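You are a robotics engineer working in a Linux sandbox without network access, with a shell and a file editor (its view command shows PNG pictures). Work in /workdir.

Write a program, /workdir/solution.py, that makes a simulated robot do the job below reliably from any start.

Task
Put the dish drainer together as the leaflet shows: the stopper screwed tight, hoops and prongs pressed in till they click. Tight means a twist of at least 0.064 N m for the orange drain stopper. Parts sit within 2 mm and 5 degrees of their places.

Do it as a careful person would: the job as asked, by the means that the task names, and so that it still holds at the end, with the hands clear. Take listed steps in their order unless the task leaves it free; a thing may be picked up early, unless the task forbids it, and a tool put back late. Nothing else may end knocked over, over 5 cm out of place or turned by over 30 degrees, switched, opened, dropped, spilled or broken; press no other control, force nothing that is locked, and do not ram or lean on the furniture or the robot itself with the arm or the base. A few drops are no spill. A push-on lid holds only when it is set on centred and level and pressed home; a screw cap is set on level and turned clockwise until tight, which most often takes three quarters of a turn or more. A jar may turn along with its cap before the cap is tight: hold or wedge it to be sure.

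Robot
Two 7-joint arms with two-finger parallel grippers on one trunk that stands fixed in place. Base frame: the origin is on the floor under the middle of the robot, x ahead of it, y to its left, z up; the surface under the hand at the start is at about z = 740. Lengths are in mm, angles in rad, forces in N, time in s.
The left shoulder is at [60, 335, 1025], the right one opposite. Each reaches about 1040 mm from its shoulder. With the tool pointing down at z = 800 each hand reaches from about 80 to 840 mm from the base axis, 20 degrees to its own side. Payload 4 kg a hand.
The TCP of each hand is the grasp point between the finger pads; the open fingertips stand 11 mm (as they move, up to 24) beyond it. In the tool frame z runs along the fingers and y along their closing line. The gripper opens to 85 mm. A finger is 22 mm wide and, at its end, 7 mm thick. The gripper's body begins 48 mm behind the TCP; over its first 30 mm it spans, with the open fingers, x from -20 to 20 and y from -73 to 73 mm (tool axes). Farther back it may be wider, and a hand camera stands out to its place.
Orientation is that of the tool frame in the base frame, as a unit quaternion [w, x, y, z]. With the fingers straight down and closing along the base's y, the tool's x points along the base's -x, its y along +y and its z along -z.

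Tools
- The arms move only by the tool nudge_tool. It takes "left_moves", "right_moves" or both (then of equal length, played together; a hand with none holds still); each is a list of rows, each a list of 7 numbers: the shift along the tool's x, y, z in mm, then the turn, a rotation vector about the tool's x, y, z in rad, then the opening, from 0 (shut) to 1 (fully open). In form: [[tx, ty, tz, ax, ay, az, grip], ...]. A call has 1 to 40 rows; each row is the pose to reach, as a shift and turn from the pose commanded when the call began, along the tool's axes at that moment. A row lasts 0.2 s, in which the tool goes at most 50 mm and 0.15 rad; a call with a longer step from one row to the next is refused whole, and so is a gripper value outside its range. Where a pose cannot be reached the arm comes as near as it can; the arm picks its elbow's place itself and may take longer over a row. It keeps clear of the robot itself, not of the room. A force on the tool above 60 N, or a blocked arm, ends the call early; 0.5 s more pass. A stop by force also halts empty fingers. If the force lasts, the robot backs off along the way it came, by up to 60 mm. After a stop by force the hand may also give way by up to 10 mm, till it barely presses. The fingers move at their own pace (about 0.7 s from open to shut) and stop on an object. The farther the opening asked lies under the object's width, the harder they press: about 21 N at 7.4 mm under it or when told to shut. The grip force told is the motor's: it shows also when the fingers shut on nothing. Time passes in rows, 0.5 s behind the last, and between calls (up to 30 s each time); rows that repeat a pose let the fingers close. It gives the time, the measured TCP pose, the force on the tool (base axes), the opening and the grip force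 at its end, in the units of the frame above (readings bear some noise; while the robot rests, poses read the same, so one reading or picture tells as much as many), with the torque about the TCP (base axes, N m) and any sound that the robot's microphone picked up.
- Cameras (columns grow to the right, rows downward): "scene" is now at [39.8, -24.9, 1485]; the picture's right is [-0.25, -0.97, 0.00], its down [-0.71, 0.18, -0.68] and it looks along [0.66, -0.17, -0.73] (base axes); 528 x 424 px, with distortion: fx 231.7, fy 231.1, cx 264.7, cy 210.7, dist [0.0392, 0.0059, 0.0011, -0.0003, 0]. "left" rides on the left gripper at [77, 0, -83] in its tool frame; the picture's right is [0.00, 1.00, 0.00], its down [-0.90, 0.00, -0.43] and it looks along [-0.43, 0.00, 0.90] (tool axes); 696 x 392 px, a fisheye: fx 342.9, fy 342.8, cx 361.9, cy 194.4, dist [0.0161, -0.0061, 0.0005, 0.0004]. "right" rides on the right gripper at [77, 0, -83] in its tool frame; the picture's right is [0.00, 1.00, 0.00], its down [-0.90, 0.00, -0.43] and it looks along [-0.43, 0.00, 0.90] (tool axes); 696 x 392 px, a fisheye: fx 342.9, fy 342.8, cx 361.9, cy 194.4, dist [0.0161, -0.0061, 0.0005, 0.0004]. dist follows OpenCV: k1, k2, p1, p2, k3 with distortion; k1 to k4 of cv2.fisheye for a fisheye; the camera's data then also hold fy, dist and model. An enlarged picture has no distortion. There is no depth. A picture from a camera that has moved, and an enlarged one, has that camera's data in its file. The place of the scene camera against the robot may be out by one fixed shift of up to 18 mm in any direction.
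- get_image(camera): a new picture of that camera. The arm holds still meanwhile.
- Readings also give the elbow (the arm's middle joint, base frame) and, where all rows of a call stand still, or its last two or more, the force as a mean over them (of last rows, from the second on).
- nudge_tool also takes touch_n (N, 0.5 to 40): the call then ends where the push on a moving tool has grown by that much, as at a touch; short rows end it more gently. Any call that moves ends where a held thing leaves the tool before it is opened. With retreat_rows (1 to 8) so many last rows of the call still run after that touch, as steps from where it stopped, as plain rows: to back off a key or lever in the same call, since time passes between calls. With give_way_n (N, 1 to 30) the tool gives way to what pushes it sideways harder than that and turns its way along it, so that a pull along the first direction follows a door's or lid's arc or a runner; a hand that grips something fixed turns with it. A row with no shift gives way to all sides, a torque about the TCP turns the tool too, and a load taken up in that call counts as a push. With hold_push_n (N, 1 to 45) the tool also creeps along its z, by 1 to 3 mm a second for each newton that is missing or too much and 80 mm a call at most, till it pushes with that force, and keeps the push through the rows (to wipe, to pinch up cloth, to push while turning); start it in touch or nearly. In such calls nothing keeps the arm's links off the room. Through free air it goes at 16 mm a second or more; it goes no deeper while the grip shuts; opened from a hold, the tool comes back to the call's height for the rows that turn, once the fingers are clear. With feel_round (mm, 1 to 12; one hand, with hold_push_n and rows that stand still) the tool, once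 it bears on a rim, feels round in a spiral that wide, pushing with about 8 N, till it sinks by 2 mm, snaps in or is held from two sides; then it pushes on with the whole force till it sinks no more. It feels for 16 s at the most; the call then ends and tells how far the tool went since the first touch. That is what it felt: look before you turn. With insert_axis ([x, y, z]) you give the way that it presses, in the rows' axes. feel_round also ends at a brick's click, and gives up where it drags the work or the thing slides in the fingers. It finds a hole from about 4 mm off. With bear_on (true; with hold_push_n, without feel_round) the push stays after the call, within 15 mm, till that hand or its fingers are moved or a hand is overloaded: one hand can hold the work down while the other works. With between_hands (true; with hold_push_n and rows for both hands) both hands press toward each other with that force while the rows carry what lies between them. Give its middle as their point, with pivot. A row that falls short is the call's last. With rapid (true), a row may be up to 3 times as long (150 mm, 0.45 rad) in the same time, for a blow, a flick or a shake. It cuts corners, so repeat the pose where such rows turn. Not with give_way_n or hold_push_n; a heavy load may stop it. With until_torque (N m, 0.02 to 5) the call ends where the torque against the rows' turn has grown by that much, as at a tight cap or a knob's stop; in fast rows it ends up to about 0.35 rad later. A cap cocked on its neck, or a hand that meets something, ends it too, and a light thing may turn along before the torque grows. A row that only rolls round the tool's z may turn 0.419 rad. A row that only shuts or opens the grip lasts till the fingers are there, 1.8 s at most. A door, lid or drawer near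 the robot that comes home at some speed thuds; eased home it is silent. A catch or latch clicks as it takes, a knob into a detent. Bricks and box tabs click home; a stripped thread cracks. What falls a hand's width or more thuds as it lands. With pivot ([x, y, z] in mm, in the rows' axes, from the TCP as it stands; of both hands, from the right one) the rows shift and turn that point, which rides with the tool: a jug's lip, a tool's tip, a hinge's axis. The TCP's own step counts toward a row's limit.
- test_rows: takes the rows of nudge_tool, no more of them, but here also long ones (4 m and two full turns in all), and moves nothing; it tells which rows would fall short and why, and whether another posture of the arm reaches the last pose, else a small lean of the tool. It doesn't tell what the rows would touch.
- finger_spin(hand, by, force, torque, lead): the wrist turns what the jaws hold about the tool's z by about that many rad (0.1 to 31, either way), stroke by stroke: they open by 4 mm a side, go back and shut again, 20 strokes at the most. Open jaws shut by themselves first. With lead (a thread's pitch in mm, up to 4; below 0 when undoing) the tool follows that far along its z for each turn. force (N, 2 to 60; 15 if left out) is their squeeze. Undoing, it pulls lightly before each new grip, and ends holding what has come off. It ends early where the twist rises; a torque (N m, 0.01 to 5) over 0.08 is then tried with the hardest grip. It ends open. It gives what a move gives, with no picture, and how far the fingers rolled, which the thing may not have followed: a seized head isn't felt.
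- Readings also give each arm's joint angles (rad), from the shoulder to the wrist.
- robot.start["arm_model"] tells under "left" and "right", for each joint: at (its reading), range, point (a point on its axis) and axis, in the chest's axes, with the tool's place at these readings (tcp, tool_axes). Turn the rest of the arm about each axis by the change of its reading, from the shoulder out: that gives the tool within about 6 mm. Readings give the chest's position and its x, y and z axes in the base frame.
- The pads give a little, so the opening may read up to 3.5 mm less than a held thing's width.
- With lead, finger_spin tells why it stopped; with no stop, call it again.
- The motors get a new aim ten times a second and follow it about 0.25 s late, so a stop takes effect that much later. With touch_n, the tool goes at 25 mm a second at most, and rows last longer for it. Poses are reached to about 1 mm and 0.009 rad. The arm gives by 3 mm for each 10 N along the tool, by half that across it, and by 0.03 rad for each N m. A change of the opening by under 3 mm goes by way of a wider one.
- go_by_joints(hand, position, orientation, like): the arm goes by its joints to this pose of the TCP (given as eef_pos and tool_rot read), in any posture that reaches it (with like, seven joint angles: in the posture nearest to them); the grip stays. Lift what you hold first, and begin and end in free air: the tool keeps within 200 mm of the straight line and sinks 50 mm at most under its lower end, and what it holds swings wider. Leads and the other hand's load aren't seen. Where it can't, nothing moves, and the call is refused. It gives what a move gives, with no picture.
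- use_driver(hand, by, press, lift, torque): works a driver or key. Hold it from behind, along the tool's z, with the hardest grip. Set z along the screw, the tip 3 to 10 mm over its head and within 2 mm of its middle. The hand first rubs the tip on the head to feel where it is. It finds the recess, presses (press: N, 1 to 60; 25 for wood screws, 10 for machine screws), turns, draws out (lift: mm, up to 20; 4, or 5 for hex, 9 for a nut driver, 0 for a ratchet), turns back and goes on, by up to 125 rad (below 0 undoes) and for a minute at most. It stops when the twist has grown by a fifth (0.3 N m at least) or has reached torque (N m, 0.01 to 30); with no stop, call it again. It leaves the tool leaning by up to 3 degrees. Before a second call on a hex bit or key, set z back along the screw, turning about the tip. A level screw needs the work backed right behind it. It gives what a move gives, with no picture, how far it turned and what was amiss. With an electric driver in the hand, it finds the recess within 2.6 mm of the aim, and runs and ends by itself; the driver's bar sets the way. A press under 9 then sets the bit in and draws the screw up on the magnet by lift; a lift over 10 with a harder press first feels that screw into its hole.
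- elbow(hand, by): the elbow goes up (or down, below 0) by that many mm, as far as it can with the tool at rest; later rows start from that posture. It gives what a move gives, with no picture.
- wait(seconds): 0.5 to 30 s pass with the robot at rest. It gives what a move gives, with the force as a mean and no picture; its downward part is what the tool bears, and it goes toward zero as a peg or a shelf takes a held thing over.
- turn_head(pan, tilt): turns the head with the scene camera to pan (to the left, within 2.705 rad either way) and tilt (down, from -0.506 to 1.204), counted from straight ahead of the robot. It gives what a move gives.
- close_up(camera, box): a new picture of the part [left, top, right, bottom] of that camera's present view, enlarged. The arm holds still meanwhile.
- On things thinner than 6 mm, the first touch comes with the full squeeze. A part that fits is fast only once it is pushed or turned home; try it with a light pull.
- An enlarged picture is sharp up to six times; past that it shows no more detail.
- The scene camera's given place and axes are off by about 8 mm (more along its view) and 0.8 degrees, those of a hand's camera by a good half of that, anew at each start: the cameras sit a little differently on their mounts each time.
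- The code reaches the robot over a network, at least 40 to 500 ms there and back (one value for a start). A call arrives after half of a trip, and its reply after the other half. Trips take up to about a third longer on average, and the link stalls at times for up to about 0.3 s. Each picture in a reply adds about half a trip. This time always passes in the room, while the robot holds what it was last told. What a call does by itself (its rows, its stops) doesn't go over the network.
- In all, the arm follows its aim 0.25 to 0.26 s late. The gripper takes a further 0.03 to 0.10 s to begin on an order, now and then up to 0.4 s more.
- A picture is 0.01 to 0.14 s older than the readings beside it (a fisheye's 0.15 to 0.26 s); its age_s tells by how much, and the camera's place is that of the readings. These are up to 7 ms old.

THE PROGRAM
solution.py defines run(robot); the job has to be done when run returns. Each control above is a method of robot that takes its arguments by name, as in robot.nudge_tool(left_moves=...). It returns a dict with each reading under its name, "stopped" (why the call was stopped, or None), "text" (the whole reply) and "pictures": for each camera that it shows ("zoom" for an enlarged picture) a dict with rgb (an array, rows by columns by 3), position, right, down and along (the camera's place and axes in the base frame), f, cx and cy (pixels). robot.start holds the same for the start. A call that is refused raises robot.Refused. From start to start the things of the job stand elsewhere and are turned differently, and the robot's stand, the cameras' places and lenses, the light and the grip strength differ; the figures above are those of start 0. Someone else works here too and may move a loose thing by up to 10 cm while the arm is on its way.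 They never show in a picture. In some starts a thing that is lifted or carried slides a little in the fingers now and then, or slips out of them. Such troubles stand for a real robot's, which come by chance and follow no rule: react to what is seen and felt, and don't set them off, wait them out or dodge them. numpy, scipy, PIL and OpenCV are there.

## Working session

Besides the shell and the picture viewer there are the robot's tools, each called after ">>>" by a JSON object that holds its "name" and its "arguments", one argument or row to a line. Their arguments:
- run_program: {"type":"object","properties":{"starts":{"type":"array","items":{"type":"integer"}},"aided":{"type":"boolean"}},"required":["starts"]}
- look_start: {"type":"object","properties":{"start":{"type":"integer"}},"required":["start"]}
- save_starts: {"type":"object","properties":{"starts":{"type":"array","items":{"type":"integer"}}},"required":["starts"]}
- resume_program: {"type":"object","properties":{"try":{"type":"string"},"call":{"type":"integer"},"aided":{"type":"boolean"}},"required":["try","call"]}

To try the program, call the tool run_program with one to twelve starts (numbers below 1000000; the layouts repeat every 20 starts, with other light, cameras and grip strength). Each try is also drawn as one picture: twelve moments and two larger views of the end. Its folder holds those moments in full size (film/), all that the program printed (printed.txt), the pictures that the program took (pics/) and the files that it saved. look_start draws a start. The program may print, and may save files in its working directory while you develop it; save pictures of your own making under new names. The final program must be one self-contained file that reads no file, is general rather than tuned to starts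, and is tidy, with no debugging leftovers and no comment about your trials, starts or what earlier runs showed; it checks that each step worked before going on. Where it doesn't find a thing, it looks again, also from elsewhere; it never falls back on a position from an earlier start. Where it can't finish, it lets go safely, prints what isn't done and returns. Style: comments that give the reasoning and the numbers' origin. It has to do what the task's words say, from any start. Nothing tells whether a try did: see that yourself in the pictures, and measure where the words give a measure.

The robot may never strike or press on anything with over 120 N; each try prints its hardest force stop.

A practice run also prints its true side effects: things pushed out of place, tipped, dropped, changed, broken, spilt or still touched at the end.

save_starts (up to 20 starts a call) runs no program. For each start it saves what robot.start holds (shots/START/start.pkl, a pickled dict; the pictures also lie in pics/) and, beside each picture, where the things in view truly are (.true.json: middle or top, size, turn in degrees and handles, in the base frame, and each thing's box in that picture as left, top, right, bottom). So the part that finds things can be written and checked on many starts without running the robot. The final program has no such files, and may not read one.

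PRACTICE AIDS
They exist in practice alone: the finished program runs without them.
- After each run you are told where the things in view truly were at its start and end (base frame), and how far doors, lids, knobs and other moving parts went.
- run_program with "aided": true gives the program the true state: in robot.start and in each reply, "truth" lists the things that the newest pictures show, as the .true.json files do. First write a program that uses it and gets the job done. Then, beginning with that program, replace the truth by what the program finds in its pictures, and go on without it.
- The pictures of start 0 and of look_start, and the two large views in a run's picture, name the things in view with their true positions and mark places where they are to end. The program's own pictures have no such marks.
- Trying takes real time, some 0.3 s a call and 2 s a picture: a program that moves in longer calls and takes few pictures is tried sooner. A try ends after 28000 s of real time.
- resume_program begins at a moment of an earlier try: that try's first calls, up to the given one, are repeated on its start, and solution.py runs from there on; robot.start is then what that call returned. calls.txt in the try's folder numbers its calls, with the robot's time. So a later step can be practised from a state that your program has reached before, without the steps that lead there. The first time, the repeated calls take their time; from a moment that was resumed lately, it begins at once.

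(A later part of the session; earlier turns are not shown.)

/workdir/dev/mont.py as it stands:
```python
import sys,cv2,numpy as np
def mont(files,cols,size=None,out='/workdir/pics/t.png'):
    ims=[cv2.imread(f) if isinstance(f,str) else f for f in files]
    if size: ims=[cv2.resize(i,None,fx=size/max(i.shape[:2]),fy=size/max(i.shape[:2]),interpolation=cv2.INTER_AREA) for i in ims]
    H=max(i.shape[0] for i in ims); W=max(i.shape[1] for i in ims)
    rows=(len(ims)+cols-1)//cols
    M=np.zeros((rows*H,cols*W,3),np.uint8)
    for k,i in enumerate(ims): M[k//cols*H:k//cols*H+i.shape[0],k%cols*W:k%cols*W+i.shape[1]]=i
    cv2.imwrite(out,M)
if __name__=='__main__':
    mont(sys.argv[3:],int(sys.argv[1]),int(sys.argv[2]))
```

```bash
cd /workdir/dev; sed -n 291,530p p6_job.py; cat lib.py
```

```text
            stop = best_stop(scene, model, targets, grasp, scene.points(), DROP_GAPS, self.arm.tool)
            if stop and k == 0:
                self.insert(step, stop.pose)
                self.fasten(step, stop.gap)
                return True
            if stop:
                self.put_down(stop)
                return False
        raise Surprise(f'there is no room for the {model.name}')

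    def put_down(self, stop):
        arm = self.arm
        self.travel(stop.pose @ inv(self.held.pose))
        self.track_held([arm.picture()])
        goal = self.held.model.alike(stop.pose, self.carried[0].pose) @ inv(self.held.pose)
        self.lower(up(BOARD + 6) @ goal)
        arm.move(up(-8) @ goal, step=1.5, touch_n=3)
        self.check_grip()
        self.scene.loose.append(self.release(stop.gap))
        self.rise()

    def aim(self, step):
        """Look at the held part and its socket together; returns the tool's pose for its place."""
        model, scene = step.model, self.scene
        socket = apply(scene.base @ step.pose, model.corners.clip(max=(99, 99, 0))) + Z * MOUTH[model]
        shots = self.arm.look(np.vstack([socket - 15, socket + 15, apply(self.carried[0].pose, model.corners)]))
        self.track_held(shots)
        self.track_base(shots, step.pose[:3, 3])
        place = scene.base @ step.pose
        if model is DIVIDER:        # it goes by the holder, which has play in its seat
            seat = scene.base @ STEPS[-2].pose
            holder, share = refine(HOLDER, seat, shots, (1, 1, 0.5, 0.005, 0.005, 0.015), (2, 1.2, 0.8), self.carried)
            if share > 0.4:
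                place = holder @ inv(seat) @ place
        return model.alike(place, self.carried[0].pose) @ inv(self.held.pose)

    def insert(self, step, place):
        """Bring the part's foot into its socket."""
        arm, model, mouth = self.arm, step.model, MOUTH[step.model]
        # It is in once its foot is past the lead-in, and past the top of the holder's rails.
        depth = {STOPPER: 3.5, DIVIDER: 12}.get(model, 6)
        self.travel(place @ inv(self.held.pose))
        goal = self.aim(step)
        for attempt in range(4):
            self.lower(up(mouth + 12) @ goal)
            for _ in range(3):
                last, goal = goal, self.aim(step)
                arm.settle(up(mouth + 5) @ goal, 0.7)
                if model.apart(goal @ self.held.pose, last @ self.held.pose) < 2 and arm.miss(up(mouth + 5) @ goal) < 2:
                    break
            arm.move(up(mouth - depth - 5) @ goal, step=1.5, touch_n=4)
            self.check_grip()
            if attempt and not arm.snaps and arm.tool[2, 3] - goal[2, 3] > mouth - depth:
                arm.play(arm.still(2), hold_push_n=6, feel_round=3, insert_axis=(-arm.tool[2, :3]).tolist())
                self.check_grip()
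            if arm.snaps or arm.tool[2, 3] - goal[2, 3] < mouth - depth:
                return
            self.move(up(10) @ arm.tool)
        raise Surprise(f'the {model.name} does not go in')

    def fasten(self, step, gap):
        """Press or screw the part home, let go and check that it is there."""
        arm, scene, model = self.arm, self.scene, step.model
        if model is STOPPER:
            self.screw(step, gap)
        else:
            height = self.offset(self.carried[0].pose, step)[2, 3]
            if height > 15:
                arm.move(up(8 - height) @ arm.tool, step=4, touch_n=6)
            # The catches take some 16 N; at 26 N a part begins to slide in the fingers.
            for force in (20, 10) if model in CLICKING else (6,):
                if not arm.snaps:
                    arm.move(up(-22) @ arm.tool, step=1.5, touch_n=force)
                    self.check_grip()
            if model in CLICKING and not arm.snaps:
                arm.relax()
                self.rise()
                raise Surprise(f'the {model.name} did not click')
            self.release(gap)
        self.rise()
        if not self.in_place(step, (arm.roll,) if model in CLICKING else ALL_ROUND):
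            raise Surprise(f'the {model.name} is not in its place')
        scene.fitted.append(step)

    def in_place(self, step, rolls):
        """Whether the pictures show the part within the task's 2 mm and 5 degrees of its place."""
        arm, scene, model = self.arm, self.scene, step.model
        centre = apply(scene.base @ step.pose, model.centre)
        if len(rolls) == 1:
            shots = arm.look(apply(scene.base @ step.pose, model.corners))
        else:
            arm.opening = FULL_OPENING
            shots = self.views([centre], 250, 0.45, rolls, zoom=model.radius + 30)
        self.track_base(shots, step.pose[:3, 3])
        sigma = (1, 1, 1, 0.02, 0.02, 0.02) if len(rolls) == 1 else (2, 2, 3, 0.04, 0.04, 0.04)
        fit, share = refine(model, scene.base @ step.pose, shots, sigma, (4, 2, 1.2, 0.8), scene.parts())
        off = self.offset(fit, step)
        print('   in place', model.name, 'snaps', arm.snaps, 'share', round(share, 2), np.round(apply(off, model.centre) - model.centre, 1), round(np.linalg.norm(rotvec(off)) / DEG, 1))
        return (share > 0.4 and np.linalg.norm(apply(off, model.centre) - model.centre) < 2.5
                and np.linalg.norm(rotvec(off)) < 5 * DEG)

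    # ------------------------------------------------------------------ screwing

    def stroke(self, start, step, by, count):
        """Poses that turn the tool clockwise about the drain, as far as the arm can follow."""
        axis, arc = self.scene.base @ step.pose, [start]
        while len(arc) <= count:
            T = axis @ turn(-Z * by * len(arc)) @ inv(axis) @ start
            if self.scene.strain(T) > 1 or abs(joints_for(T)[6] - roll_of(arc[-1])) > 1:
                break
            arc.append(T)
        return arc[1:]

    def regrip(self, step, height):
        """Grip the stopper, which is that far above its place, for the longest stroke."""
        arm, scene = self.arm, self.scene
        self.track_base(arm.look(apply(scene.base @ step.pose, block((-40, 40), (-40, 40), (0,)))), step.pose[:3, 3])
        options = []
        for tilt in (0, 15, -15, 30, -30):
            # The pads cover the head, from 13.5 mm over the stopper's foot upward.
            tool = up(20.5) @ DOWN @ turn(Y * tilt * DEG) @ shift(0, 0, 7 - abs(tilt) / 8 - fingertip(25.5))
            for P in turnings(STOPPER, up(height) @ scene.base @ step.pose):
                if scene.strain(P @ tool) < 1:
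                    options.append((len(self.stroke(P @ tool, step, 0.3, 20)) - abs(tilt) / 10, P @ tool, tool))
            if options and max(option[0] for option in options) > 8:
                break
        if not options:
            raise Surprise('the drain is out of reach')
        _, goal, tool = max(options, key=lambda option: option[0])
        if angle(arm.tool[:3, 2], -Z) + angle(goal[:3, 2], -Z) < 0.1:
            self.move(*route(arm.tool, goal, arm.roll))
        else:
            self.travel(goal)
            self.lower(goal)
        arm.settle(goal)
        self.grip(STOPPER, Grasp(tool, 25.5, 0.0), goal, arm.opening)

    def twist(self):
        """The torque with which the stopper resists, as a mean: a reading's noise is 0.02 N m."""
        readings = []
        for _ in range(6):
            self.arm.call('wait', seconds=0.5)
            readings.append(self.arm.reply['right_torque'][2])
        return np.mean(readings)

    def screw(self, step, gap):
        """Turn the stopper stroke by stroke till it is tight.  The push keeps the base from turning along."""
        arm = self.arm
        for _ in range(12):
            height = np.clip(self.offset(self.release(gap).pose, step)[2, 3], 0, THREAD)
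            gap = self.width + 16
            arm.open_to(gap)
            self.regrip(step, height)
            idle = self.twist()
            while True:
                arc = self.stroke(arm.tool, step, 0.135, 21)
                if len(arc) < 5:
                    break
                arc = arc[:21 if len(arc) == 21 else -4]
                start = arm.tool
                stopped = arm.play(rows_through(arm.tool, arc, 0), hold_push_n=6, until_torque=0.07)
                self.check_grip()
                print('   stroke', round(wrapped(yaw_of(start) - yaw_of(arm.tool)), 2), arm.tool[:3, 3].round(1), bool(stopped), round(idle, 3))
                if stopped:
                    print('   twist', round(self.twist() - idle, 3))
                    for k in range(2):
                        start = arm.tool
                        stopped = arm.play(rows_through(arm.tool, self.stroke(arm.tool, step, 0.02, 30), 0), hold_push_n=8, until_torque=0.06)
                        print('   slow', round(wrapped(yaw_of(start) - yaw_of(arm.tool)), 2), bool(stopped), round(self.twist() - idle, 3))
                        if not stopped:
                            break
                    if stopped:
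                        self.release(gap)
                        return
        raise Surprise('the stopper does not get tight')

    # ------------------------------------------------------------------ the whole

    def install(self, step):
        """Do one step, looking again after each surprise; returns whether it is done."""
        stale = self.scene.plan is None
        for attempt in range(10):
            try:
                if stale:
                    self.look_again(wide=attempt > 2)
                stale = False
                if self.held is None:
                    self.take(step)
                if self.deliver(step):
                    self.lost_at = None
                    return True
            except Surprise as surprise:
                print(f'Looking again: {surprise}.')
                stale = True
        return False

    def look_again(self, wide):
        self.arm.relax()
        self.rise()
        if self.held:
            self.find_base()
        else:
            self.survey(wide)

    def finish(self):
        """Set down whatever is still held, and lift the hand clear."""
        arm = self.arm
        if self.held:
            self.rise()
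            for spot in self.scene.bare_spots(arm.tool[:3, 3], self.held.model.radius + 45)[:1]:
                self.travel(shift(*spot - arm.tool[:2, 3], 0) @ arm.tool)
            arm.move(up(-TRAVEL - 20) @ arm.tool, step=5, touch_n=3)
            self.release(self.width + 10)
        self.rise()
        self.move(within_reach(up(80) @ arm.tool))

    def work(self):
        left = read_pose(self.arm.reply, 'left')
        self.arm.call('nudge_tool', left_moves=rows_through(left, [pose(left[:3, :3], LEFT_PARK)], 1.0))
        # The order is the leaflet's, so a step that fails ends the work.
        for step in STEPS:
            if not self.install(step):
                break


def run(robot):
    job = Job(robot)
    for stage in (job.work, job.finish):
        try:
            stage()
        except (Surprise, robot.Refused) as trouble:
            print(f'Stopped: {trouble}.')
    left = [step.model.name for step in STEPS[len(job.scene.fitted):]]
    print(f'Not done: {", ".join(left)}.' if left else 'The dish drainer is put together.')
import sys,glob,time,pickle,os
exec(''.join(open(f).read() for f in sorted(glob.glob('/workdir/dev/p[0-9]_*.py'))))
sys.path.insert(0,'/workdir/dev')
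from mont import mont
def load(run,name):
    o=pickle.load(open(f'/workdir/runs/{run}/{name}.pkl','rb')); return list(o['pictures'].values())[0]
def draw(model,T,shot,im=None,reach=1.0,others=(),z=1):
    if im is None: im=cv2.resize(shot.rgb[:,:,::-1].astype(np.uint8),None,fx=z,fy=z,interpolation=cv2.INTER_CUBIC)
    M=inv(shot.frame)@T
    p,n,_,uv,mm,found=seek_edges(model,shot,M,reach,shot.cover(others))
    q=shot.pixels(apply(M,p)); ok=found&(np.abs(((q-uv)*n).sum(1))*mm<np.maximum(.45,1.1*mm))
    for a,k in zip(q,ok): cv2.circle(im,tuple((((a+.5)*z-.5)*16).round().astype(int)),16,(0,255,0) if k else (255,0,255),-1,cv2.LINE_AA,4)
    return im
def dataset(run):
    return pickle.load(open(f'/workdir/runs/{run}/data.pkl','rb'))
def bgr(p): return np.ascontiguousarray((p.rgb if isinstance(p,Shot) else p['rgb'])[:,:,::-1]).astype(np.uint8)
RUNS=sorted(os.path.basename(os.path.dirname(f)) for f in glob.glob('/workdir/runs/0[01][09]_*/data.pkl'))
def truths(D):
    out={}
    for d in D:
        for t in d['truth'] or []: out.setdefault(t['name'],{})[tuple(np.round(np.array(t['centre'])/20+.013))]=t
    R={}
    for k,v in out.items():
        l=[]
        for t in v.values():
            if all(np.linalg.norm(np.array(t['centre'])-u['centre'])>8 for u in l): l.append(t)
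        R[k]=l
    return R
def shots_of(D,tag,lens=np.eye(4),kind=None):
    tint=tint_of([Shot(d['picture'],d['gap'],lens) for d in D if d['tag']=='over'],740)
    return [Shot(d['picture'],d['gap'],lens,tint) for d in D if d['tag'].startswith(tag) and (kind is None or (kind=='raw')==('model' in d['picture']))]
```

```bash
cd /workdir/runs/015_start41; ls; awk '{n=substr($0,2,4)+0; if (n>=355 && n<=400) print}' log.txt | cut -c1-260
```

```text
calls.txt
film
film.png
log.txt
pics
printed.txt
rec.pkl
solution.py
[ 355  560.8]      nudge 14  [608.7, -320.1, 959.6] tilt 0.2 yaw 171.9 F [-1.0, 0.0, -0.2] gap 8.1 q [0.2, 0.7, 0.4, 1.3, -0.3, 1.3, 0.0]  
[ 357  560.8]   fit hoop pics [356, 357] q 0.80 moved 1.2 [608.6, -320.7, 911.6] tilt 0.6 yaw 171.4  | err [-0.4, -0.7, 0.6] true tilt 0 yaw -98.0
[ 357  560.8]   HELD hoop true-gripped [-0.1, -0.5, 1.0] true-est [0.3, -0.8, 0.6] tilt true 0 gripped 0.0 est 0.6
[ 357  560.8]   fit base pics [356, 357] q 0.90 moved 1.0 [583.7, -242.8, 752.9] tilt 0.1 yaw 81.8  | err [0.7, 0.2, 1.9] true tilt 0 yaw 82.0
[ 358  565.8]      nudge 5 {'touch_n': 8} [607.5, -319.2, 860.2] tilt 0.6 yaw 172.4 F [-0.5, 0.0, -0.7] gap 8.1 q [0.2, 0.7, 0.4, 1.4, -0.3, 1.0, 0.1]  
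[ 360  565.8]   fit hoop pics [359, 360] q 0.93 moved 2.3 [607.0, -319.3, 811.2] tilt 0.7 yaw 172.0  | err [0.0, -0.3, 0.2] true tilt 0 yaw -98.0
[ 360  565.8]   HELD hoop true-gripped [-1.0, -0.1, 1.3] true-est [-0.1, -0.3, 0.2] tilt true 0 gripped 0.5 est 0.7
[ 360  565.8]   fit base pics [359, 360] q 0.92 moved 0.7 [583.2, -243.1, 752.7] tilt 0.1 yaw 81.8  | err [0.2, -0.1, 1.7] true tilt 0 yaw 82.0
[ 361  567.1]      nudge 2 {'touch_n': 8} [607.7, -319.8, 855.6] tilt 0.3 yaw 172.0 F [0.2, -0.6, -0.4] gap 8.1 q [0.2, 0.8, 0.4, 1.4, -0.3, 1.0, 0.1]  
[ 362  568.1]      nudge 2 {'touch_n': 8} [606.9, -319.8, 852.6] tilt 0.7 yaw 172.4 F [-0.4, 0.6, -1.0] gap 8.1 q [0.2, 0.8, 0.4, 1.4, -0.3, 1.0, 0.1]  
[ 363  569.0]      nudge 2 {'touch_n': 8} [607.5, -320.7, 855.0] tilt 0.7 yaw 172.4 F [-0.3, 0.0, 0.1] gap 8.1 q [0.2, 0.8, 0.4, 1.4, -0.3, 1.0, 0.1]  
[ 364  572.2]      nudge 13 {'touch_n': 4} [608.2, -319.6, 838.6] tilt 0.9 yaw 172.0 F [-0.8, 0.0, 0.7] gap 8.1 q [0.2, 0.8, 0.4, 1.4, -0.3, 1.0, 0.1]  
[ 364  572.2] == fasten hoop
[ 365  575.9]      nudge 16 {'touch_n': 20} [610.3, -320.1, 826.3] tilt 1.2 yaw 172.0 F [-1.4, 0.7, 16.4] gap 8.1 q [0.2, 0.8, 0.4, 1.5, -0.3, 0.9, 0.1]  ['heard: snap']
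[ 366  576.9]      nudge 2  [610.2, -320.0, 826.3] tilt 1.2 yaw 172.0 F [1.9, -0.7, 7.1] gap 8.1 q [0.2, 0.8, 0.4, 1.5, -0.3, 0.9, 0.1]  
[ 367  577.8]      nudge 2  [609.2, -320.1, 826.5] tilt 0.9 yaw 172.0 F [2.3, -0.5, 4.0] gap 8.1 q [0.2, 0.8, 0.4, 1.5, -0.3, 0.9, 0.1]  
[ 368  578.8]      nudge 2  [609.2, -320.0, 826.5] tilt 0.9 yaw 172.0 F [2.0, -0.8, 3.0] gap 8.1 q [0.2, 0.8, 0.4, 1.5, -0.3, 0.9, 0.1]  
[ 369  580.0]      nudge 2  [607.4, -319.7, 824.5] tilt 0.5 yaw 172.0 F [-0.1, -0.1, 0.4] gap 13.0 q [0.2, 0.8, 0.4, 1.5, -0.3, 0.9, 0.1]  
[ 370  582.1]      nudge 8  [608.7, -320.7, 893.6] tilt 0.5 yaw 172.0 F [-0.2, 0.2, -0.5] gap 13.0 q [0.2, 0.7, 0.4, 1.4, -0.3, 1.1, 0.1]  
[ 370  582.1] == in_place hoop
[ 372  582.1]   fit base pics [371, 372] q 0.82 moved 0.8 [583.1, -242.8, 752.7] tilt 0.1 yaw 81.9  | err [0.1, 0.2, 1.7] true tilt 0 yaw 82.0
[ 372  582.1]   fit hoop pics [371, 372] q 0.94 moved 1.2 [607.7, -320.1, 788.0] tilt 0.4 yaw 171.4  | err [-0.3, -0.1, 1.0] true tilt 0 yaw -98.0
[ 372  582.1] PRINT    in place hoop snaps 1 share 0.94 [-0.2  0.1 -0.7] 0.7
[ 372  582.1] == install hoop
[ 372  582.1] == take hoop
[ 372  582.1] plan hoop [552.4, 151.7, 791.9] tilt 0.0 yaw 3.0 2 0.7s grasp [2.6, 0.0, 89.6] tilt 15 cost 0.13 pick 0.07 gap 24
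[ 373  587.0]      nudge 15  [548.5, 151.2, 894.5] tilt 14.7 yaw -176.8 F [0.2, -0.7, 0.5] gap 23.4 q [1.0, 0.9, 0.4, 1.0, -0.2, 1.1, -0.7]  
[ 374  587.0]   fit hoop pics [374] q 0.91 moved 2.6 [549.9, 152.1, 792.0] tilt 0.0 yaw -176.8  | err [-0.1, -0.9, 1.0] true tilt 0 yaw -86.0
[ 375  589.6]      nudge 3 {'touch_n': 8} [548.7, 152.6, 852.4] tilt 14.7 yaw -176.8 F [-0.4, 0.5, 0.2] gap 23.4 q [1.0, 1.0, 0.4, 1.0, -0.2, 1.0, -0.7]  
[ 376  590.5]      nudge 2 {'touch_n': 8} [547.1, 152.9, 852.0] tilt 15.2 yaw -176.9 F [-0.3, 0.5, 0.5] gap 23.4 q [1.1, 1.0, 0.4, 1.1, -0.2, 1.0, -0.7]  
[ 377  592.3]      nudge 6 {'touch_n': 5} [547.4, 152.9, 839.8] tilt 14.7 yaw -176.8 F [0.6, 0.3, -0.6] gap 23.4 q [1.0, 1.0, 0.4, 1.1, -0.2, 1.0, -0.7]  
[ 378  593.6]      nudge 2  [547.5, 153.0, 840.0] tilt 14.7 yaw -176.8 F [-0.2, 0.0, 0.3] gap 7.7 q [1.0, 1.0, 0.4, 1.1, -0.2, 1.0, -0.7]  
[ 378  593.6] == deliver hoop
[ 379  596.2]      nudge 10  [549.0, 153.2, 959.2] tilt 14.7 yaw -176.9 F [-0.3, 0.8, 0.1] gap 7.7 q [1.0, 0.9, 0.4, 0.8, -0.2, 1.3, -0.7]  
[ 379  596.2] == insert hoop
[ 380  598.5]      nudge 14  [582.0, -100.5, 960.8] tilt 14.8 yaw -177.8 F [2.5, -3.8, -0.3] gap 0.0 q [0.8, 0.6, 0.4, 1.5, -0.1, 0.9, -0.3] stopped in row 9: the held thing left the tool ['heard: thud']
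[ 380  598.5] PRINT Looking again: the hoop has left the fingers.
[ 380  598.5] == look_again
[ 381  599.5]      nudge 2  [580.7, -96.2, 959.6] tilt 14.5 yaw -177.5 F [0.1, -0.4, -0.1] gap 0.0 q [0.8, 0.6, 0.4, 1.5, -0.1, 0.9, -0.3]  
[ 381  599.5] == survey
[ 381  599.5] == find_base
[ 382  601.6]      nudge 8  [622.6, -251.1, 1126.3] tilt 0.3 yaw 167.1 F [0.5, -1.2, 0.3] gap 85.3 q [0.3, 0.7, 0.5, 0.6, -0.3, 1.9, -0.2]  
[ 383  602.4]      nudge 1  [622.7, -250.8, 1126.0] tilt 0.2 yaw 167.1 F [-0.2, -0.1, 0.2] gap 85.3 q [0.3, 0.7, 0.5, 0.6, -0.3, 1.9, -0.2]  
[ 385  607.5]      nudge 22  [552.8, -217.4, 1124.6] tilt 0.3 yaw -38.2 F [0.3, -0.9, -0.1] gap 85.3 q [0.2, 0.5, -0.0, 1.0, 0.0, 1.7, 2.2]  
[ 386  608.2]      nudge 1  [552.9, -217.4, 1124.4] tilt 0.4 yaw -38.3 F [-0.2, 0.5, -0.6] gap 85.3 q [0.2, 0.5, -0.0, 1.0, 0.0, 1.7, 2.2]  
[ 388  610.1]      nudge 6  [563.8, -224.7, 976.8] tilt 5.4 yaw -42.0 F [0.7, 0.2, -0.1] gap 85.3 q [0.2, 0.5, -0.0, 1.4, 0.1, 1.2, 2.1]  
[ 389  610.8]      nudge 1  [563.7, -224.8, 977.1] tilt 5.4 yaw -42.0 F [0.0, 0.7, -0.8] gap 85.3 q [0.2, 0.5, -0.0, 1.4, 0.1, 1.2, 2.1]  
[ 390  610.8]   fit base pics [390] q 0.68 moved 3.8 [582.2, -244.3, 749.8] tilt 0.0 yaw 82.0  | err [-0.8, -1.3, -1.2] true tilt 0 yaw 82.0
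[ 390  610.8]   fit base pics [390] q 0.95 moved 3.8 [582.9, -242.7, 752.6] tilt 0.0 yaw 81.8  | err [-0.1, 0.3, 1.6] true tilt 0 yaw 82.0
[ 390  610.8]   fit base pics [390] q 0.10 moved 1.6 [582.5, -244.2, 749.0] tilt 0.0 yaw -98.4  | err [-0.5, -1.2, -2.0] true tilt 0 yaw 82.0
[ 391  612.8]      nudge 6  [527.9, -177.9, 1012.6] tilt 14.7 yaw -49.6 F [-0.4, 0.2, 0.3] gap 85.3 q [0.5, 0.4, 0.0, 1.5, 0.3, 1.2, 1.7]  
[ 392  613.5]      nudge 1  [528.0, -177.9, 1012.4] tilt 14.7 yaw -49.6 F [-0.2, -0.3, -0.6] gap 85.3 q [0.5, 0.4, 0.0, 1.5, 0.3, 1.2, 1.7]  
[ 394  615.2]      nudge 5  [512.5, -51.4, 1014.8] tilt 14.0 yaw -35.8 F [0.3, 1.0, 0.3] gap 85.3 q [0.7, 0.5, -0.1, 1.3, 0.3, 1.3, 1.7]  
[ 395  615.9]      nudge 1  [512.5, -51.8, 1014.9] tilt 14.0 yaw -35.8 F [-0.6, 0.1, -0.3] gap 85.3 q [0.7, 0.5, -0.1, 1.3, 0.3, 1.3, 1.7]  
[ 397  617.8]      nudge 6  [450.3, 107.4, 1014.7] tilt 14.2 yaw -18.2 F [-0.6, 0.1, 0.1] gap 85.3 q [0.9, 0.6, -0.1, 1.1, 0.3, 1.4, 1.8]  
[ 398  618.5]      nudge 1  [450.2, 107.4, 1014.6] tilt 14.3 yaw -18.3 F [0.3, -0.6, -0.4] gap 85.3 q [0.9, 0.6, -0.1, 1.1, 0.3, 1.4, 1.8]  
[ 400  622.0]      nudge 14  [427.8, -330.9, 1014.1] tilt 14.0 yaw -72.4 F [0.1, 0.1, 0.3] gap 85.3 q [0.3, 0.2, 0.2, 1.7, 0.2, 1.3, 1.7]  
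```

```bash
cd /workdir/runs/015_start41; grep -E "PRINT|plan |== (take|deliver|put_down|study|insert)|find " log.txt | awk '{n=substr($0,2,4)+0; if (n>=380) print}' | cut -c1-200 | head -120
```

```text
[ 380  598.5] PRINT Looking again: the hoop has left the fingers.
[ 456  679.5] find prong 0 of 0 pics [390, 393, 396, 399, 402, 405, 408, 413, 418, 421, 424, 427, 430, 435, 440, 443, 448, 453, 456] 0.0s
[ 456  679.5] find hoop 3 of 3 pics [390, 393, 396, 399, 402, 405, 408, 413, 418, 421, 424, 427, 430, 435, 440, 443, 448, 453, 456] 11.6s
[ 456  679.5] find divider 1 of 1 pics [390, 393, 396, 399, 402, 405, 408, 413, 418, 421, 424, 427, 430, 435, 440, 443, 448, 453, 456] 1.4s
[ 456  679.5] find stopper 0 of 0 pics [390, 393, 396, 399, 402, 405, 408, 413, 418, 421, 424, 427, 430, 435, 440, 443, 448, 453, 456] 0.0s
[ 456  679.5] find holder 1 of 1 pics [390, 393, 396, 399, 402, 405, 408, 413, 418, 421, 424, 427, 430, 435, 440, 443, 448, 453, 456] 8.1s
[ 456  679.5] == take hoop
[ 456  679.5] == study hoop
[ 465  718.9] find hoop 1 of 1 pics [459, 462, 465] 1.0s
[ 465  718.9] plan hoop [600.1, 43.4, 757.9] tilt 79.8 yaw 175.8 2 2.8s None
[ 465  718.9] plan hoop [600.1, 43.4, 757.9] tilt 79.8 yaw 175.8 72 10.9s grasp [-40.0, -18.5, 52.0] tilt 90 cost 1.90 pick 0.31 gap 24
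[ 473  747.7] == deliver hoop
[ 474  750.0] PRINT Looking again: the hoop has left the fingers.
[ 547  834.8] find prong 0 of 0 pics [487, 490, 495, 500, 503, 506, 509, 512, 515, 518, 521, 524, 527, 530, 535, 538, 541, 544, 547] 0.0s
[ 547  834.8] find hoop 3 of 3 pics [487, 490, 495, 500, 503, 506, 509, 512, 515, 518, 521, 524, 527, 530, 535, 538, 541, 544, 547] 10.6s
[ 547  834.8] find divider 1 of 1 pics [487, 490, 495, 500, 503, 506, 509, 512, 515, 518, 521, 524, 527, 530, 535, 538, 541, 544, 547] 1.3s
[ 547  834.8] find stopper 0 of 0 pics [487, 490, 495, 500, 503, 506, 509, 512, 515, 518, 521, 524, 527, 530, 535, 538, 541, 544, 547] 0.0s
[ 547  834.8] find holder 1 of 1 pics [487, 490, 495, 500, 503, 506, 509, 512, 515, 518, 521, 524, 527, 530, 535, 538, 541, 544, 547] 7.4s
[ 547  834.8] == take hoop
[ 547  834.8] == study hoop
[ 556  872.5] find hoop 1 of 1 pics [550, 553, 556] 0.9s
[ 556  872.5] plan hoop [593.7, 45.4, 753.8] tilt 85.1 yaw -179.9 2 1.2s None
[ 556  872.5] plan hoop [593.7, 45.4, 753.8] tilt 85.1 yaw -179.9 48 7.1s grasp [40.0, 20.0, 55.0] tilt 90 cost 2.20 pick 0.52 gap 16
[ 564  894.0] PRINT Looking again: the fingers did not close on the hoop.
[ 666 1001.9] find prong 0 of 0 pics [574, 577, 580, 583, 586, 589, 592, 595, 598, 601, 604, 607, 610, 613, 616, 619, 622, 625, 628, 631, 634, 639, 642, 645, 648, 651, 654, 657, 660, 663, 666] 0.0s
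[ 666 1001.9] find hoop 3 of 3 pics [574, 577, 580, 583, 586, 589, 592, 595, 598, 601, 604, 607, 610, 613, 616, 619, 622, 625, 628, 631, 634, 639, 642, 645, 648, 651, 654, 657, 660, 663, 666] 15.0s
[ 666 1001.9] find divider 1 of 1 pics [574, 577, 580, 583, 586, 589, 592, 595, 598, 601, 604, 607, 610, 613, 616, 619, 622, 625, 628, 631, 634, 639, 642, 645, 648, 651, 654, 657, 660, 663, 666] 2.0s
[ 666 1001.9] find stopper 0 of 0 pics [574, 577, 580, 583, 586, 589, 592, 595, 598, 601, 604, 607, 610, 613, 616, 619, 622, 625, 628, 631, 634, 639, 642, 645, 648, 651, 654, 657, 660, 663, 666] 0.0s
[ 666 1001.9] find holder 1 of 1 pics [574, 577, 580, 583, 586, 589, 592, 595, 598, 601, 604, 607, 610, 613, 616, 619, 622, 625, 628, 631, 634, 639, 642, 645, 648, 651, 654, 657, 660, 663, 666] 10.7s
[ 666 1001.9] == take hoop
[ 666 1001.9] == study hoop
[ 679 1051.0] find hoop 0 of 1 pics [669, 674, 679] 1.5s
[ 679 1051.0] plan hoop [547.7, 194.0, 792.1] tilt 0.0 yaw 3.1 2 0.6s grasp [2.6, 0.0, 89.6] tilt 15 cost 0.13 pick 0.11 gap 24
[ 685 1064.7] == deliver hoop
[ 686 1067.3] == insert hoop
[ 700 1087.6] PRINT    in place hoop snaps 1 share 0.92 [-0.4  0.3 -0.5] 0.6
[ 700 1087.6] == take hoop
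[ 700 1087.6] plan hoop [544.5, 236.1, 791.9] tilt 0.0 yaw 3.1 2 1.2s grasp [2.6, 0.0, 89.6] tilt 15 cost 0.13 pick 0.47 gap 24
[ 705 1098.5] == deliver hoop
[ 706 1101.0] == insert hoop
[ 720 1121.3] PRINT    in place hoop snaps 1 share 0.93 [-0.5  0.3 -0.8] 0.8
[ 720 1121.3] == take hoop
[ 720 1121.3] PRINT Looking again: no hoop is seen where it can be gripped.
[ 780 1190.8] find prong 0 of 0 pics [729, 732, 735, 738, 741, 744, 747, 750, 753, 756, 759, 764, 769, 772, 777, 780] 0.0s
[ 780 1190.8] find hoop 1 of 1 pics [729, 732, 735, 738, 741, 744, 747, 750, 753, 756, 759, 764, 769, 772, 777, 780] 9.0s
[ 780 1190.8] find divider 1 of 1 pics [729, 732, 735, 738, 741, 744, 747, 750, 753, 756, 759, 764, 769, 772, 777, 780] 1.1s
[ 780 1190.8] find stopper 0 of 0 pics [729, 732, 735, 738, 741, 744, 747, 750, 753, 756, 759, 764, 769, 772, 777, 780] 0.0s
[ 780 1190.8] find holder 1 of 1 pics [729, 732, 735, 738, 741, 744, 747, 750, 753, 756, 759, 764, 769, 772, 777, 780] 7.4s
[ 780 1190.8] == take hoop
[ 780 1190.8] == study hoop
[ 789 1226.7] find hoop 1 of 1 pics [783, 786, 789] 1.3s
[ 789 1226.7] plan hoop [595.2, 50.4, 754.3] tilt 85.8 yaw -173.1 2 1.2s None
[ 789 1226.7] plan hoop [595.2, 50.4, 754.3] tilt 85.8 yaw -173.1 48 4.9s grasp [-40.0, -20.0, 55.0] tilt 90 cost 2.20 pick 0.28 gap 24
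[ 799 1249.1] PRINT Looking again: the fingers did not close on the hoop.
[ 866 1333.0] find prong 0 of 0 pics [811, 814, 819, 824, 827, 830, 833, 836, 839, 842, 845, 850, 855, 858, 863, 866] 0.0s
[ 866 1333.0] find hoop 1 of 1 pics [811, 814, 819, 824, 827, 830, 833, 836, 839, 842, 845, 850, 855, 858, 863, 866] 9.4s
[ 866 1333.0] find divider 1 of 1 pics [811, 814, 819, 824, 827, 830, 833, 836, 839, 842, 845, 850, 855, 858, 863, 866] 4.4s
[ 866 1333.0] find stopper 0 of 0 pics [811, 814, 819, 824, 827, 830, 833, 836, 839, 842, 845, 850, 855, 858, 863, 866] 0.0s
[ 866 1333.0] find holder 1 of 1 pics [811, 814, 819, 824, 827, 830, 833, 836, 839, 842, 845, 850, 855, 858, 863, 866] 7.1s
[ 866 1333.0] == take hoop
[ 866 1333.0] == study hoop
[ 875 1371.5] find hoop 1 of 1 pics [869, 872, 875] 1.5s
[ 875 1371.5] plan hoop [594.5, 56.7, 755.6] tilt 91.1 yaw -165.9 2 1.6s None
[ 875 1371.5] plan hoop [594.5, 56.7, 755.6] tilt 91.1 yaw -165.9 48 5.3s grasp [40.0, 22.0, 48.0] tilt 90 cost 2.50 pick 0.25 gap 24
[ 883 1396.9] PRINT Looking again: the fingers did not close on the hoop.
[ 976 1500.2] find prong 0 of 0 pics [893, 896, 899, 902, 905, 908, 911, 914, 917, 920, 923, 926, 929, 932, 935, 938, 941, 944, 947, 952, 955, 958, 961, 964, 967, 970, 973, 976] 0.0s
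[ 976 1500.2] find hoop 1 of 1 pics [893, 896, 899, 902, 905, 908, 911, 914, 917, 920, 923, 926, 929, 932, 935, 938, 941, 944, 947, 952, 955, 958, 961, 964, 967, 970, 973, 976] 13.7s
[ 976 1500.2] find divider 1 of 1 pics [893, 896, 899, 902, 905, 908, 911, 914, 917, 920, 923, 926, 929, 932, 935, 938, 941, 944, 947, 952, 955, 958, 961, 964, 967, 970, 973, 976] 1.8s
[ 976 1500.2] find stopper 0 of 0 pics [893, 896, 899, 902, 905, 908, 911, 914, 917, 920, 923, 926, 929, 932, 935, 938, 941, 944, 947, 952, 955, 958, 961, 964, 967, 970, 973, 976] 0.0s
[ 976 1500.2] find holder 1 of 1 pics [893, 896, 899, 902, 905, 908, 911, 914, 917, 920, 923, 926, 929, 932, 935, 938, 941, 944, 947, 952, 955, 958, 961, 964, 967, 970, 973, 976] 9.5s
[ 976 1500.2] == take hoop
[ 976 1500.2] == study hoop
[ 989 1547.6] find hoop 1 of 1 pics [981, 984, 989] 1.2s
[ 989 1547.6] plan hoop [596.0, 54.5, 755.6] tilt 91.1 yaw -164.5 2 1.6s None
[ 989 1547.6] plan hoop [596.0, 54.5, 755.6] tilt 91.1 yaw -164.5 48 5.0s grasp [-40.0, -22.0, 48.0] tilt 90 cost 2.50 pick 0.26 gap 24
[ 997 1574.7] PRINT Looking again: the fingers did not close on the hoop.
[1105 1695.8] find prong 0 of 0 pics [1010, 1015, 1020, 1025, 1030, 1033, 1036, 1039, 1042, 1045, 1048, 1053, 1056, 1059, 1062, 1065, 1068, 1071, 1074, 1079, 1082, 1087, 1090, 1093, 1096, 1099, 1102, 
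[1105 1695.8] find hoop 1 of 1 pics [1010, 1015, 1020, 1025, 1030, 1033, 1036, 1039, 1042, 1045, 1048, 1053, 1056, 1059, 1062, 1065, 1068, 1071, 1074, 1079, 1082, 1087, 1090, 1093, 1096, 1099, 1102, 1
[1105 1695.8] find divider 1 of 1 pics [1010, 1015, 1020, 1025, 1030, 1033, 1036, 1039, 1042, 1045, 1048, 1053, 1056, 1059, 1062, 1065, 1068, 1071, 1074, 1079, 1082, 1087, 1090, 1093, 1096, 1099, 1102
[1105 1695.8] find stopper 0 of 0 pics [1010, 1015, 1020, 1025, 1030, 1033, 1036, 1039, 1042, 1045, 1048, 1053, 1056, 1059, 1062, 1065, 1068, 1071, 1074, 1079, 1082, 1087, 1090, 1093, 1096, 1099, 1102
[1105 1695.8] find holder 1 of 1 pics [1010, 1015, 1020, 1025, 1030, 1033, 1036, 1039, 1042, 1045, 1048, 1053, 1056, 1059, 1062, 1065, 1068, 1071, 1074, 1079, 1082, 1087, 1090, 1093, 1096, 1099, 1102,
[1105 1695.8] == take hoop
[1105 1695.8] == study hoop
[1114 1737.6] find hoop 0 of 1 pics [1108, 1111, 1114] 1.6s
[1114 1737.6] PRINT Looking again: no hoop is seen where it can be gripped.
[1210 1841.8] find prong 0 of 0 pics [1125, 1128, 1131, 1134, 1137, 1140, 1143, 1146, 1149, 1152, 1155, 1158, 1161, 1164, 1167, 1170, 1173, 1176, 1179, 1184, 1189, 1192, 1195, 1198, 1201, 1204, 1207, 
[1210 1841.8] find hoop 1 of 1 pics [1125, 1128, 1131, 1134, 1137, 1140, 1143, 1146, 1149, 1152, 1155, 1158, 1161, 1164, 1167, 1170, 1173, 1176, 1179, 1184, 1189, 1192, 1195, 1198, 1201, 1204, 1207, 1
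[1210 1841.8] find divider 1 of 1 pics [1125, 1128, 1131, 1134, 1137, 1140, 1143, 1146, 1149, 1152, 1155, 1158, 1161, 1164, 1167, 1170, 1173, 1176, 1179, 1184, 1189, 1192, 1195, 1198, 1201, 1204, 1207
[1210 1841.8] find stopper 0 of 0 pics [1125, 1128, 1131, 1134, 1137, 1140, 1143, 1146, 1149, 1152, 1155, 1158, 1161, 1164, 1167, 1170, 1173, 1176, 1179, 1184, 1189, 1192, 1195, 1198, 1201, 1204, 1207
[1210 1841.8] find holder 1 of 1 pics [1125, 1128, 1131, 1134, 1137, 1140, 1143, 1146, 1149, 1152, 1155, 1158, 1161, 1164, 1167, 1170, 1173, 1176, 1179, 1184, 1189, 1192, 1195, 1198, 1201, 1204, 1207,
[1210 1841.8] == take hoop
[1210 1841.8] == study hoop
[1219 1884.6] find hoop 1 of 1 pics [1213, 1216, 1219] 1.2s
[1219 1884.6] plan hoop [597.8, 53.8, 755.3] tilt 90.6 yaw -166.3 2 1.7s None
[1219 1884.6] plan hoop [597.8, 53.8, 755.3] tilt 90.6 yaw -166.3 48 5.4s grasp [40.0, -18.5, 44.0] tilt 90 cost 1.90 pick 0.75 gap 16
[1228 1907.2] == deliver hoop
[1229 1909.8] == put_down
[1235 1925.1] == take hoop
[1235 1925.1] == study hoop
[1244 1940.7] find hoop 1 of 1 pics [1238, 1241, 1244] 1.1s
[1244 1940.7] plan hoop [410.5, -88.4, 746.7] tilt 91.1 yaw 179.7 2 0.6s None
[1244 1940.7] plan hoop [410.5, -88.4, 746.7] tilt 91.1 yaw 179.7 48 6.4s grasp [-40.0, 20.0, 41.0] tilt 90 cost 2.20 pick 0.50 gap 16
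[1253 1963.2] == deliver hoop
[1254 1965.7] == put_down
[1260 1979.7] == take hoop
[1260 1979.7] == study hoop
[1269 1995.7] find hoop 1 of 1 pics [1263, 1266, 1269] 1.0s
[1269 1995.7] plan hoop [409.9, -93.4, 746.9] tilt 91.0 yaw -180.0 2 0.7s None
[1269 1995.7] plan hoop [409.9, -93.4, 746.9] tilt 91.0 yaw -180.0 48 6.9s grasp [40.0, -20.0, 41.0] tilt 90 cost 2.20 pick 0.51 gap 16
[1276 2016.7] == deliver hoop
[1277 2019.2] == put_down
[1283 2032.8] == take hoop
[1283 2032.8] == study hoop
[1292 2048.3] find hoop 1 of 1 pics [1286, 1289, 1292] 1.0s
[1292 2048.3] plan hoop [410.6, -95.2, 746.8] tilt 90.7 yaw 179.9 2 0.6s None
[1292 2048.3] plan hoop [410.6, -95.2, 746.8] tilt 90.7 yaw 179.9 48 6.1s grasp [-40.0, 20.0, 55.0] tilt 90 cost 2.20 pick 0.50 gap 16
[1300 2069.7] PRINT Looking again: the fingers did not close on the hoop.
[1393 2172.8] find prong 0 of 0 pics [1310, 1313, 1316, 1319, 1322, 1325, 1328, 1331, 1334, 1337, 1340, 1343, 1346, 1349, 1352, 1355, 1358, 1361, 1364, 1369, 1372, 1375, 1378, 1381, 1384, 1387, 1390, 
[1393 2172.8] find hoop 1 of 1 pics [1310, 1313, 1316, 1319, 1322, 1325, 1328, 1331, 1334, 1337, 1340, 1343, 1346, 1349, 1352, 1355, 1358, 1361, 1364, 1369, 1372, 1375, 1378, 1381, 1384, 1387, 1390, 1
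[1393 2172.8] find divider 1 of 1 pics [1310, 1313, 1316, 1319, 1322, 1325, 1328, 1331, 1334, 1337, 1340, 1343, 1346, 1349, 1352, 1355, 1358, 1361, 1364, 1369, 1372, 1375, 1378, 1381, 1384, 1387, 1390
```

```bash
cd /workdir/runs/015_start41; for r in 465,474 556,564 789,799 875,883 1292,1300; do awk -v r=$r 'BEGIN{split(r,a,",")} {n=substr($0,2,4)+0; if (n>=a[1] && n<=a[2]) print}' log.txt | sed 's/ q \[.*\] / /' | cut -c1-190 | grep -v "==" ; echo; done
```

```text
[ 465  718.9] find hoop 1 of 1 pics [459, 462, 465] 1.0s
[ 465  718.9]       [600.1, 43.4, 757.9] tilt 79.8 yaw 175.8  | err [0.1, -0.6, 0.9] true tilt 77 yaw -67.0
[ 465  718.9] plan hoop [600.1, 43.4, 757.9] tilt 79.8 yaw 175.8 2 2.8s None
[ 465  718.9] plan hoop [600.1, 43.4, 757.9] tilt 79.8 yaw 175.8 72 10.9s grasp [-40.0, -18.5, 52.0] tilt 90 cost 1.90 pick 0.31 gap 24
[ 466  737.7]      nudge 17  [564.0, 53.3, 895.8] tilt 11.5 yaw -94.6 F [-0.1, 0.7, -0.6] gap 23.9  
[ 467  737.7]   fit hoop pics [467] q 0.91 moved 4.3 [600.0, 40.7, 756.9] tilt 76.7 yaw -3.9  | err [0.0, -3.3, -0.1] true tilt 77 yaw -67.0
[ 468  742.0]      nudge 5 {'touch_n': 8} [562.3, 49.1, 813.2] tilt 14.7 yaw -94.7 F [0.8, 0.2, -0.7] gap 23.9  
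[ 469  742.0]   fit hoop pics [469] q 0.89 moved 0.8 [600.0, 40.7, 757.1] tilt 76.1 yaw -4.1  | err [0.0, -3.3, 0.1] true tilt 77 yaw -67.0
[ 470  743.6]      nudge 2 {'touch_n': 8} [564.0, 48.8, 792.5] tilt 14.7 yaw -94.7 F [-0.8, 0.0, 0.9] gap 23.9  
[ 471  744.6]      nudge 2 {'touch_n': 8} [562.5, 48.9, 794.0] tilt 14.6 yaw -94.7 F [-0.5, 0.5, -0.3] gap 23.9  
[ 472  746.4]      nudge 6 {'touch_n': 5} [563.1, 49.3, 781.5] tilt 14.4 yaw -94.6 F [-0.9, -0.6, 0.6] gap 23.9  
[ 473  747.7]      nudge 2  [563.0, 49.2, 781.3] tilt 14.4 yaw -94.6 F [0.6, 0.4, 0.1] gap 9.4  
[ 474  750.0]      nudge 10  [563.1, 49.4, 868.1] tilt 14.5 yaw -94.6 F [0.3, -1.5, 2.9] gap 0.1 stopped in row 9: the held thing left the tool 
[ 474  750.0] PRINT Looking again: the hoop has left the fingers.

[ 556  872.5] find hoop 1 of 1 pics [550, 553, 556] 0.9s
[ 556  872.5]       [593.7, 45.4, 753.8] tilt 85.1 yaw -179.9  | err [-0.3, -1.6, 0.8] true tilt 85 yaw -37.0
[ 556  872.5] plan hoop [593.7, 45.4, 753.8] tilt 85.1 yaw -179.9 2 1.2s None
[ 556  872.5] plan hoop [593.7, 45.4, 753.8] tilt 85.1 yaw -179.9 48 7.1s grasp [40.0, 20.0, 55.0] tilt 90 cost 2.20 pick 0.52 gap 16
[ 557  884.1]      nudge 9  [555.7, 55.9, 896.4] tilt 8.0 yaw 89.6 F [0.0, 0.0, -0.6] gap 15.6  
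[ 558  884.1]   fit hoop pics [558] q 0.87 moved 2.3 [593.8, 46.5, 753.2] tilt 86.5 yaw 179.7  | err [-0.2, -0.5, 0.2] true tilt 85 yaw -37.0
[ 559  888.7]      nudge 5 {'touch_n': 8} [556.7, 57.9, 804.5] tilt 8.1 yaw 89.7 F [0.3, -0.4, 0.2] gap 15.6  
[ 560  888.7]   fit hoop pics [560] q 0.76 moved 0.6 [593.5, 45.6, 754.0] tilt 85.3 yaw 179.9  | err [-0.5, -1.4, 1.0] true tilt 85 yaw -37.0
[ 561  890.1]      nudge 2 {'touch_n': 8} [556.0, 56.2, 790.8] tilt 8.1 yaw 89.7 F [-0.1, -0.7, 0.3] gap 15.6  
[ 562  891.9]      nudge 6 {'touch_n': 5} [557.4, 56.6, 778.8] tilt 8.1 yaw 89.7 F [1.3, -0.7, 0.4] gap 15.6  
[ 563  893.0]      nudge 2  [557.3, 56.6, 778.6] tilt 8.1 yaw 90.2 F [0.7, 0.5, 0.2] gap 10.6  
[ 564  894.0]      nudge 2  [557.3, 56.6, 778.6] tilt 8.1 yaw 90.2 F [-0.1, 0.3, -0.2] gap 16.4  
[ 564  894.0] PRINT Looking again: the fingers did not close on the hoop.

[ 789 1226.7] find hoop 1 of 1 pics [783, 786, 789] 1.3s
[ 789 1226.7]       [595.2, 50.4, 754.3] tilt 85.8 yaw -173.1  | err [0.2, -2.6, 1.3] true tilt 85 yaw -32.0
[ 789 1226.7] plan hoop [595.2, 50.4, 754.3] tilt 85.8 yaw -173.1 2 1.2s None
[ 789 1226.7] plan hoop [595.2, 50.4, 754.3] tilt 85.8 yaw -173.1 48 4.9s grasp [-40.0, -20.0, 55.0] tilt 90 cost 2.20 pick 0.28 gap 24
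[ 790 1237.4]      nudge 13  [558.8, 58.0, 894.0] tilt 7.3 yaw -83.3 F [0.1, -0.3, 0.7] gap 23.9  
[ 791 1237.4]   fit hoop pics [791] q 0.91 moved 2.7 [595.6, 49.8, 753.4] tilt 83.9 yaw 7.4  | err [0.6, -3.2, 0.4] true tilt 85 yaw -32.0
[ 792 1241.9]      nudge 5 {'touch_n': 8} [556.0, 57.9, 805.5] tilt 7.7 yaw -83.7 F [0.1, -0.2, -0.2] gap 23.9  
[ 793 1241.9]   fit hoop pics [793] q 0.86 moved 2.7 [595.5, 49.6, 753.6] tilt 83.7 yaw 7.3  | err [0.5, -3.4, 0.6] true tilt 85 yaw -32.0
[ 794 1243.4]      nudge 2 {'touch_n': 8} [557.9, 57.5, 790.8] tilt 7.7 yaw -83.7 F [0.0, 0.2, 0.4] gap 23.9  
[ 795 1244.3]      nudge 2 {'touch_n': 8} [555.6, 58.2, 792.2] tilt 7.3 yaw -83.1 F [-0.4, -0.2, -0.9] gap 23.9  
[ 796 1245.3]      nudge 2 {'touch_n': 8} [556.8, 56.9, 790.7] tilt 7.7 yaw -83.7 F [0.3, 0.4, -0.4] gap 23.9  
[ 797 1246.8]      nudge 5 {'touch_n': 5} [556.7, 58.3, 779.5] tilt 7.3 yaw -83.4 F [-1.1, 0.7, 0.2] gap 23.9  
[ 798 1248.0]      nudge 2  [556.7, 58.2, 779.5] tilt 7.2 yaw -83.4 F [-0.1, 0.5, 0.3] gap 10.4  
[ 799 1249.1]      nudge 2  [556.7, 58.3, 779.5] tilt 7.2 yaw -83.4 F [1.1, -0.3, 0.2] gap 23.6  
[ 799 1249.1] PRINT Looking again: the fingers did not close on the hoop.

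[ 875 1371.5] find hoop 1 of 1 pics [869, 872, 875] 1.5s
[ 875 1371.5]       [594.5, 56.7, 755.6] tilt 91.1 yaw -165.9  | err [-0.5, -1.3, 1.6] true tilt 91 yaw 78.0
[ 875 1371.5] plan hoop [594.5, 56.7, 755.6] tilt 91.1 yaw -165.9 2 1.6s None
[ 875 1371.5] plan hoop [594.5, 56.7, 755.6] tilt 91.1 yaw -165.9 48 5.3s grasp [40.0, 22.0, 48.0] tilt 90 cost 2.50 pick 0.25 gap 24
[ 876 1382.3]      nudge 9  [555.2, 54.6, 893.6] tilt 1.3 yaw 104.0 F [0.4, 0.2, -0.6] gap 23.4  
[ 877 1382.3]   fit hoop pics [877] q 0.87 moved 0.6 [594.5, 57.2, 755.6] tilt 91.1 yaw -165.9  | err [-0.5, -0.8, 1.6] true tilt 91 yaw 78.0
[ 878 1386.9]      nudge 5 {'touch_n': 8} [554.4, 54.0, 799.6] tilt 1.3 yaw 104.1 F [-0.7, -0.3, 0.0] gap 23.4  
[ 879 1386.9]   fit hoop pics [879] q 0.79 moved 1.8 [594.3, 57.9, 755.7] tilt 91.7 yaw -166.6  | err [-0.7, -0.1, 1.7] true tilt 91 yaw 78.0
[ 880 1388.2]      nudge 2 {'touch_n': 8} [554.8, 53.3, 790.0] tilt 1.2 yaw 104.1 F [0.2, -0.3, 0.1] gap 23.4  
[ 881 1390.0]      nudge 6 {'touch_n': 5} [556.0, 53.2, 778.5] tilt 1.2 yaw 104.1 F [0.7, 0.0, 0.2] gap 23.4  
[ 882 1395.7]      nudge 2  [556.1, 53.6, 781.1] tilt 1.0 yaw 104.1 F [0.1, 0.3, 4.0] gap 0.0  
[ 883 1396.9]      nudge 2  [555.7, 53.1, 778.3] tilt 1.0 yaw 104.1 F [0.6, -1.3, -0.8] gap 23.9  
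[ 883 1396.9] PRINT Looking again: the fingers did not close on the hoop.

[1292 2048.3] find hoop 1 of 1 pics [1286, 1289, 1292] 1.0s
[1292 2048.3]       [410.6, -95.2, 746.8] tilt 90.7 yaw 179.9  | err [-0.4, -1.2, 1.8] true tilt 91 yaw 90.0
[1292 2048.3] plan hoop [410.6, -95.2, 746.8] tilt 90.7 yaw 179.9 2 0.6s None
[1292 2048.3] plan hoop [410.6, -95.2, 746.8] tilt 90.7 yaw 179.9 48 6.1s grasp [-40.0, 20.0, 55.0] tilt 90 cost 2.20 pick 0.50 gap 16
[1293 2059.2]      nudge 13  [452.9, -81.1, 894.4] tilt 0.7 yaw 89.7 F [0.0, -0.2, -0.7] gap 15.7  
[1294 2059.2]   fit hoop pics [1294] q 0.90 moved 1.4 [410.2, -94.7, 746.3] tilt 91.2 yaw 179.5  | err [-0.8, -0.7, 1.3] true tilt 91 yaw 90.0
[1295 2064.3]      nudge 6 {'touch_n': 8} [449.0, -82.5, 790.3] tilt 1.0 yaw 89.7 F [-0.3, 0.6, 0.4] gap 15.7  
[1296 2064.3]   fit hoop pics [1296] q 0.80 moved 2.4 [410.1, -93.6, 746.8] tilt 92.4 yaw -179.8  | err [-0.9, 0.4, 1.8] true tilt 91 yaw 90.0
[1297 2065.7]      nudge 2 {'touch_n': 8} [450.6, -81.6, 779.0] tilt 0.8 yaw 89.8 F [0.7, -0.1, 0.0] gap 15.7  
[1298 2067.4]      nudge 6 {'touch_n': 5} [451.5, -81.8, 767.6] tilt 1.1 yaw 89.8 F [0.2, 0.3, -0.4] gap 15.7  
[1299 2068.6]      nudge 2  [451.5, -81.8, 767.7] tilt 1.1 yaw 89.8 F [0.7, 1.1, 0.1] gap 10.7  
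[1300 2069.7]      nudge 2  [451.5, -81.8, 767.6] tilt 1.1 yaw 89.8 F [-0.1, 0.7, 0.6] gap 16.4  
[1300 2069.7] PRINT Looking again: the fingers did not close on the hoop.
```

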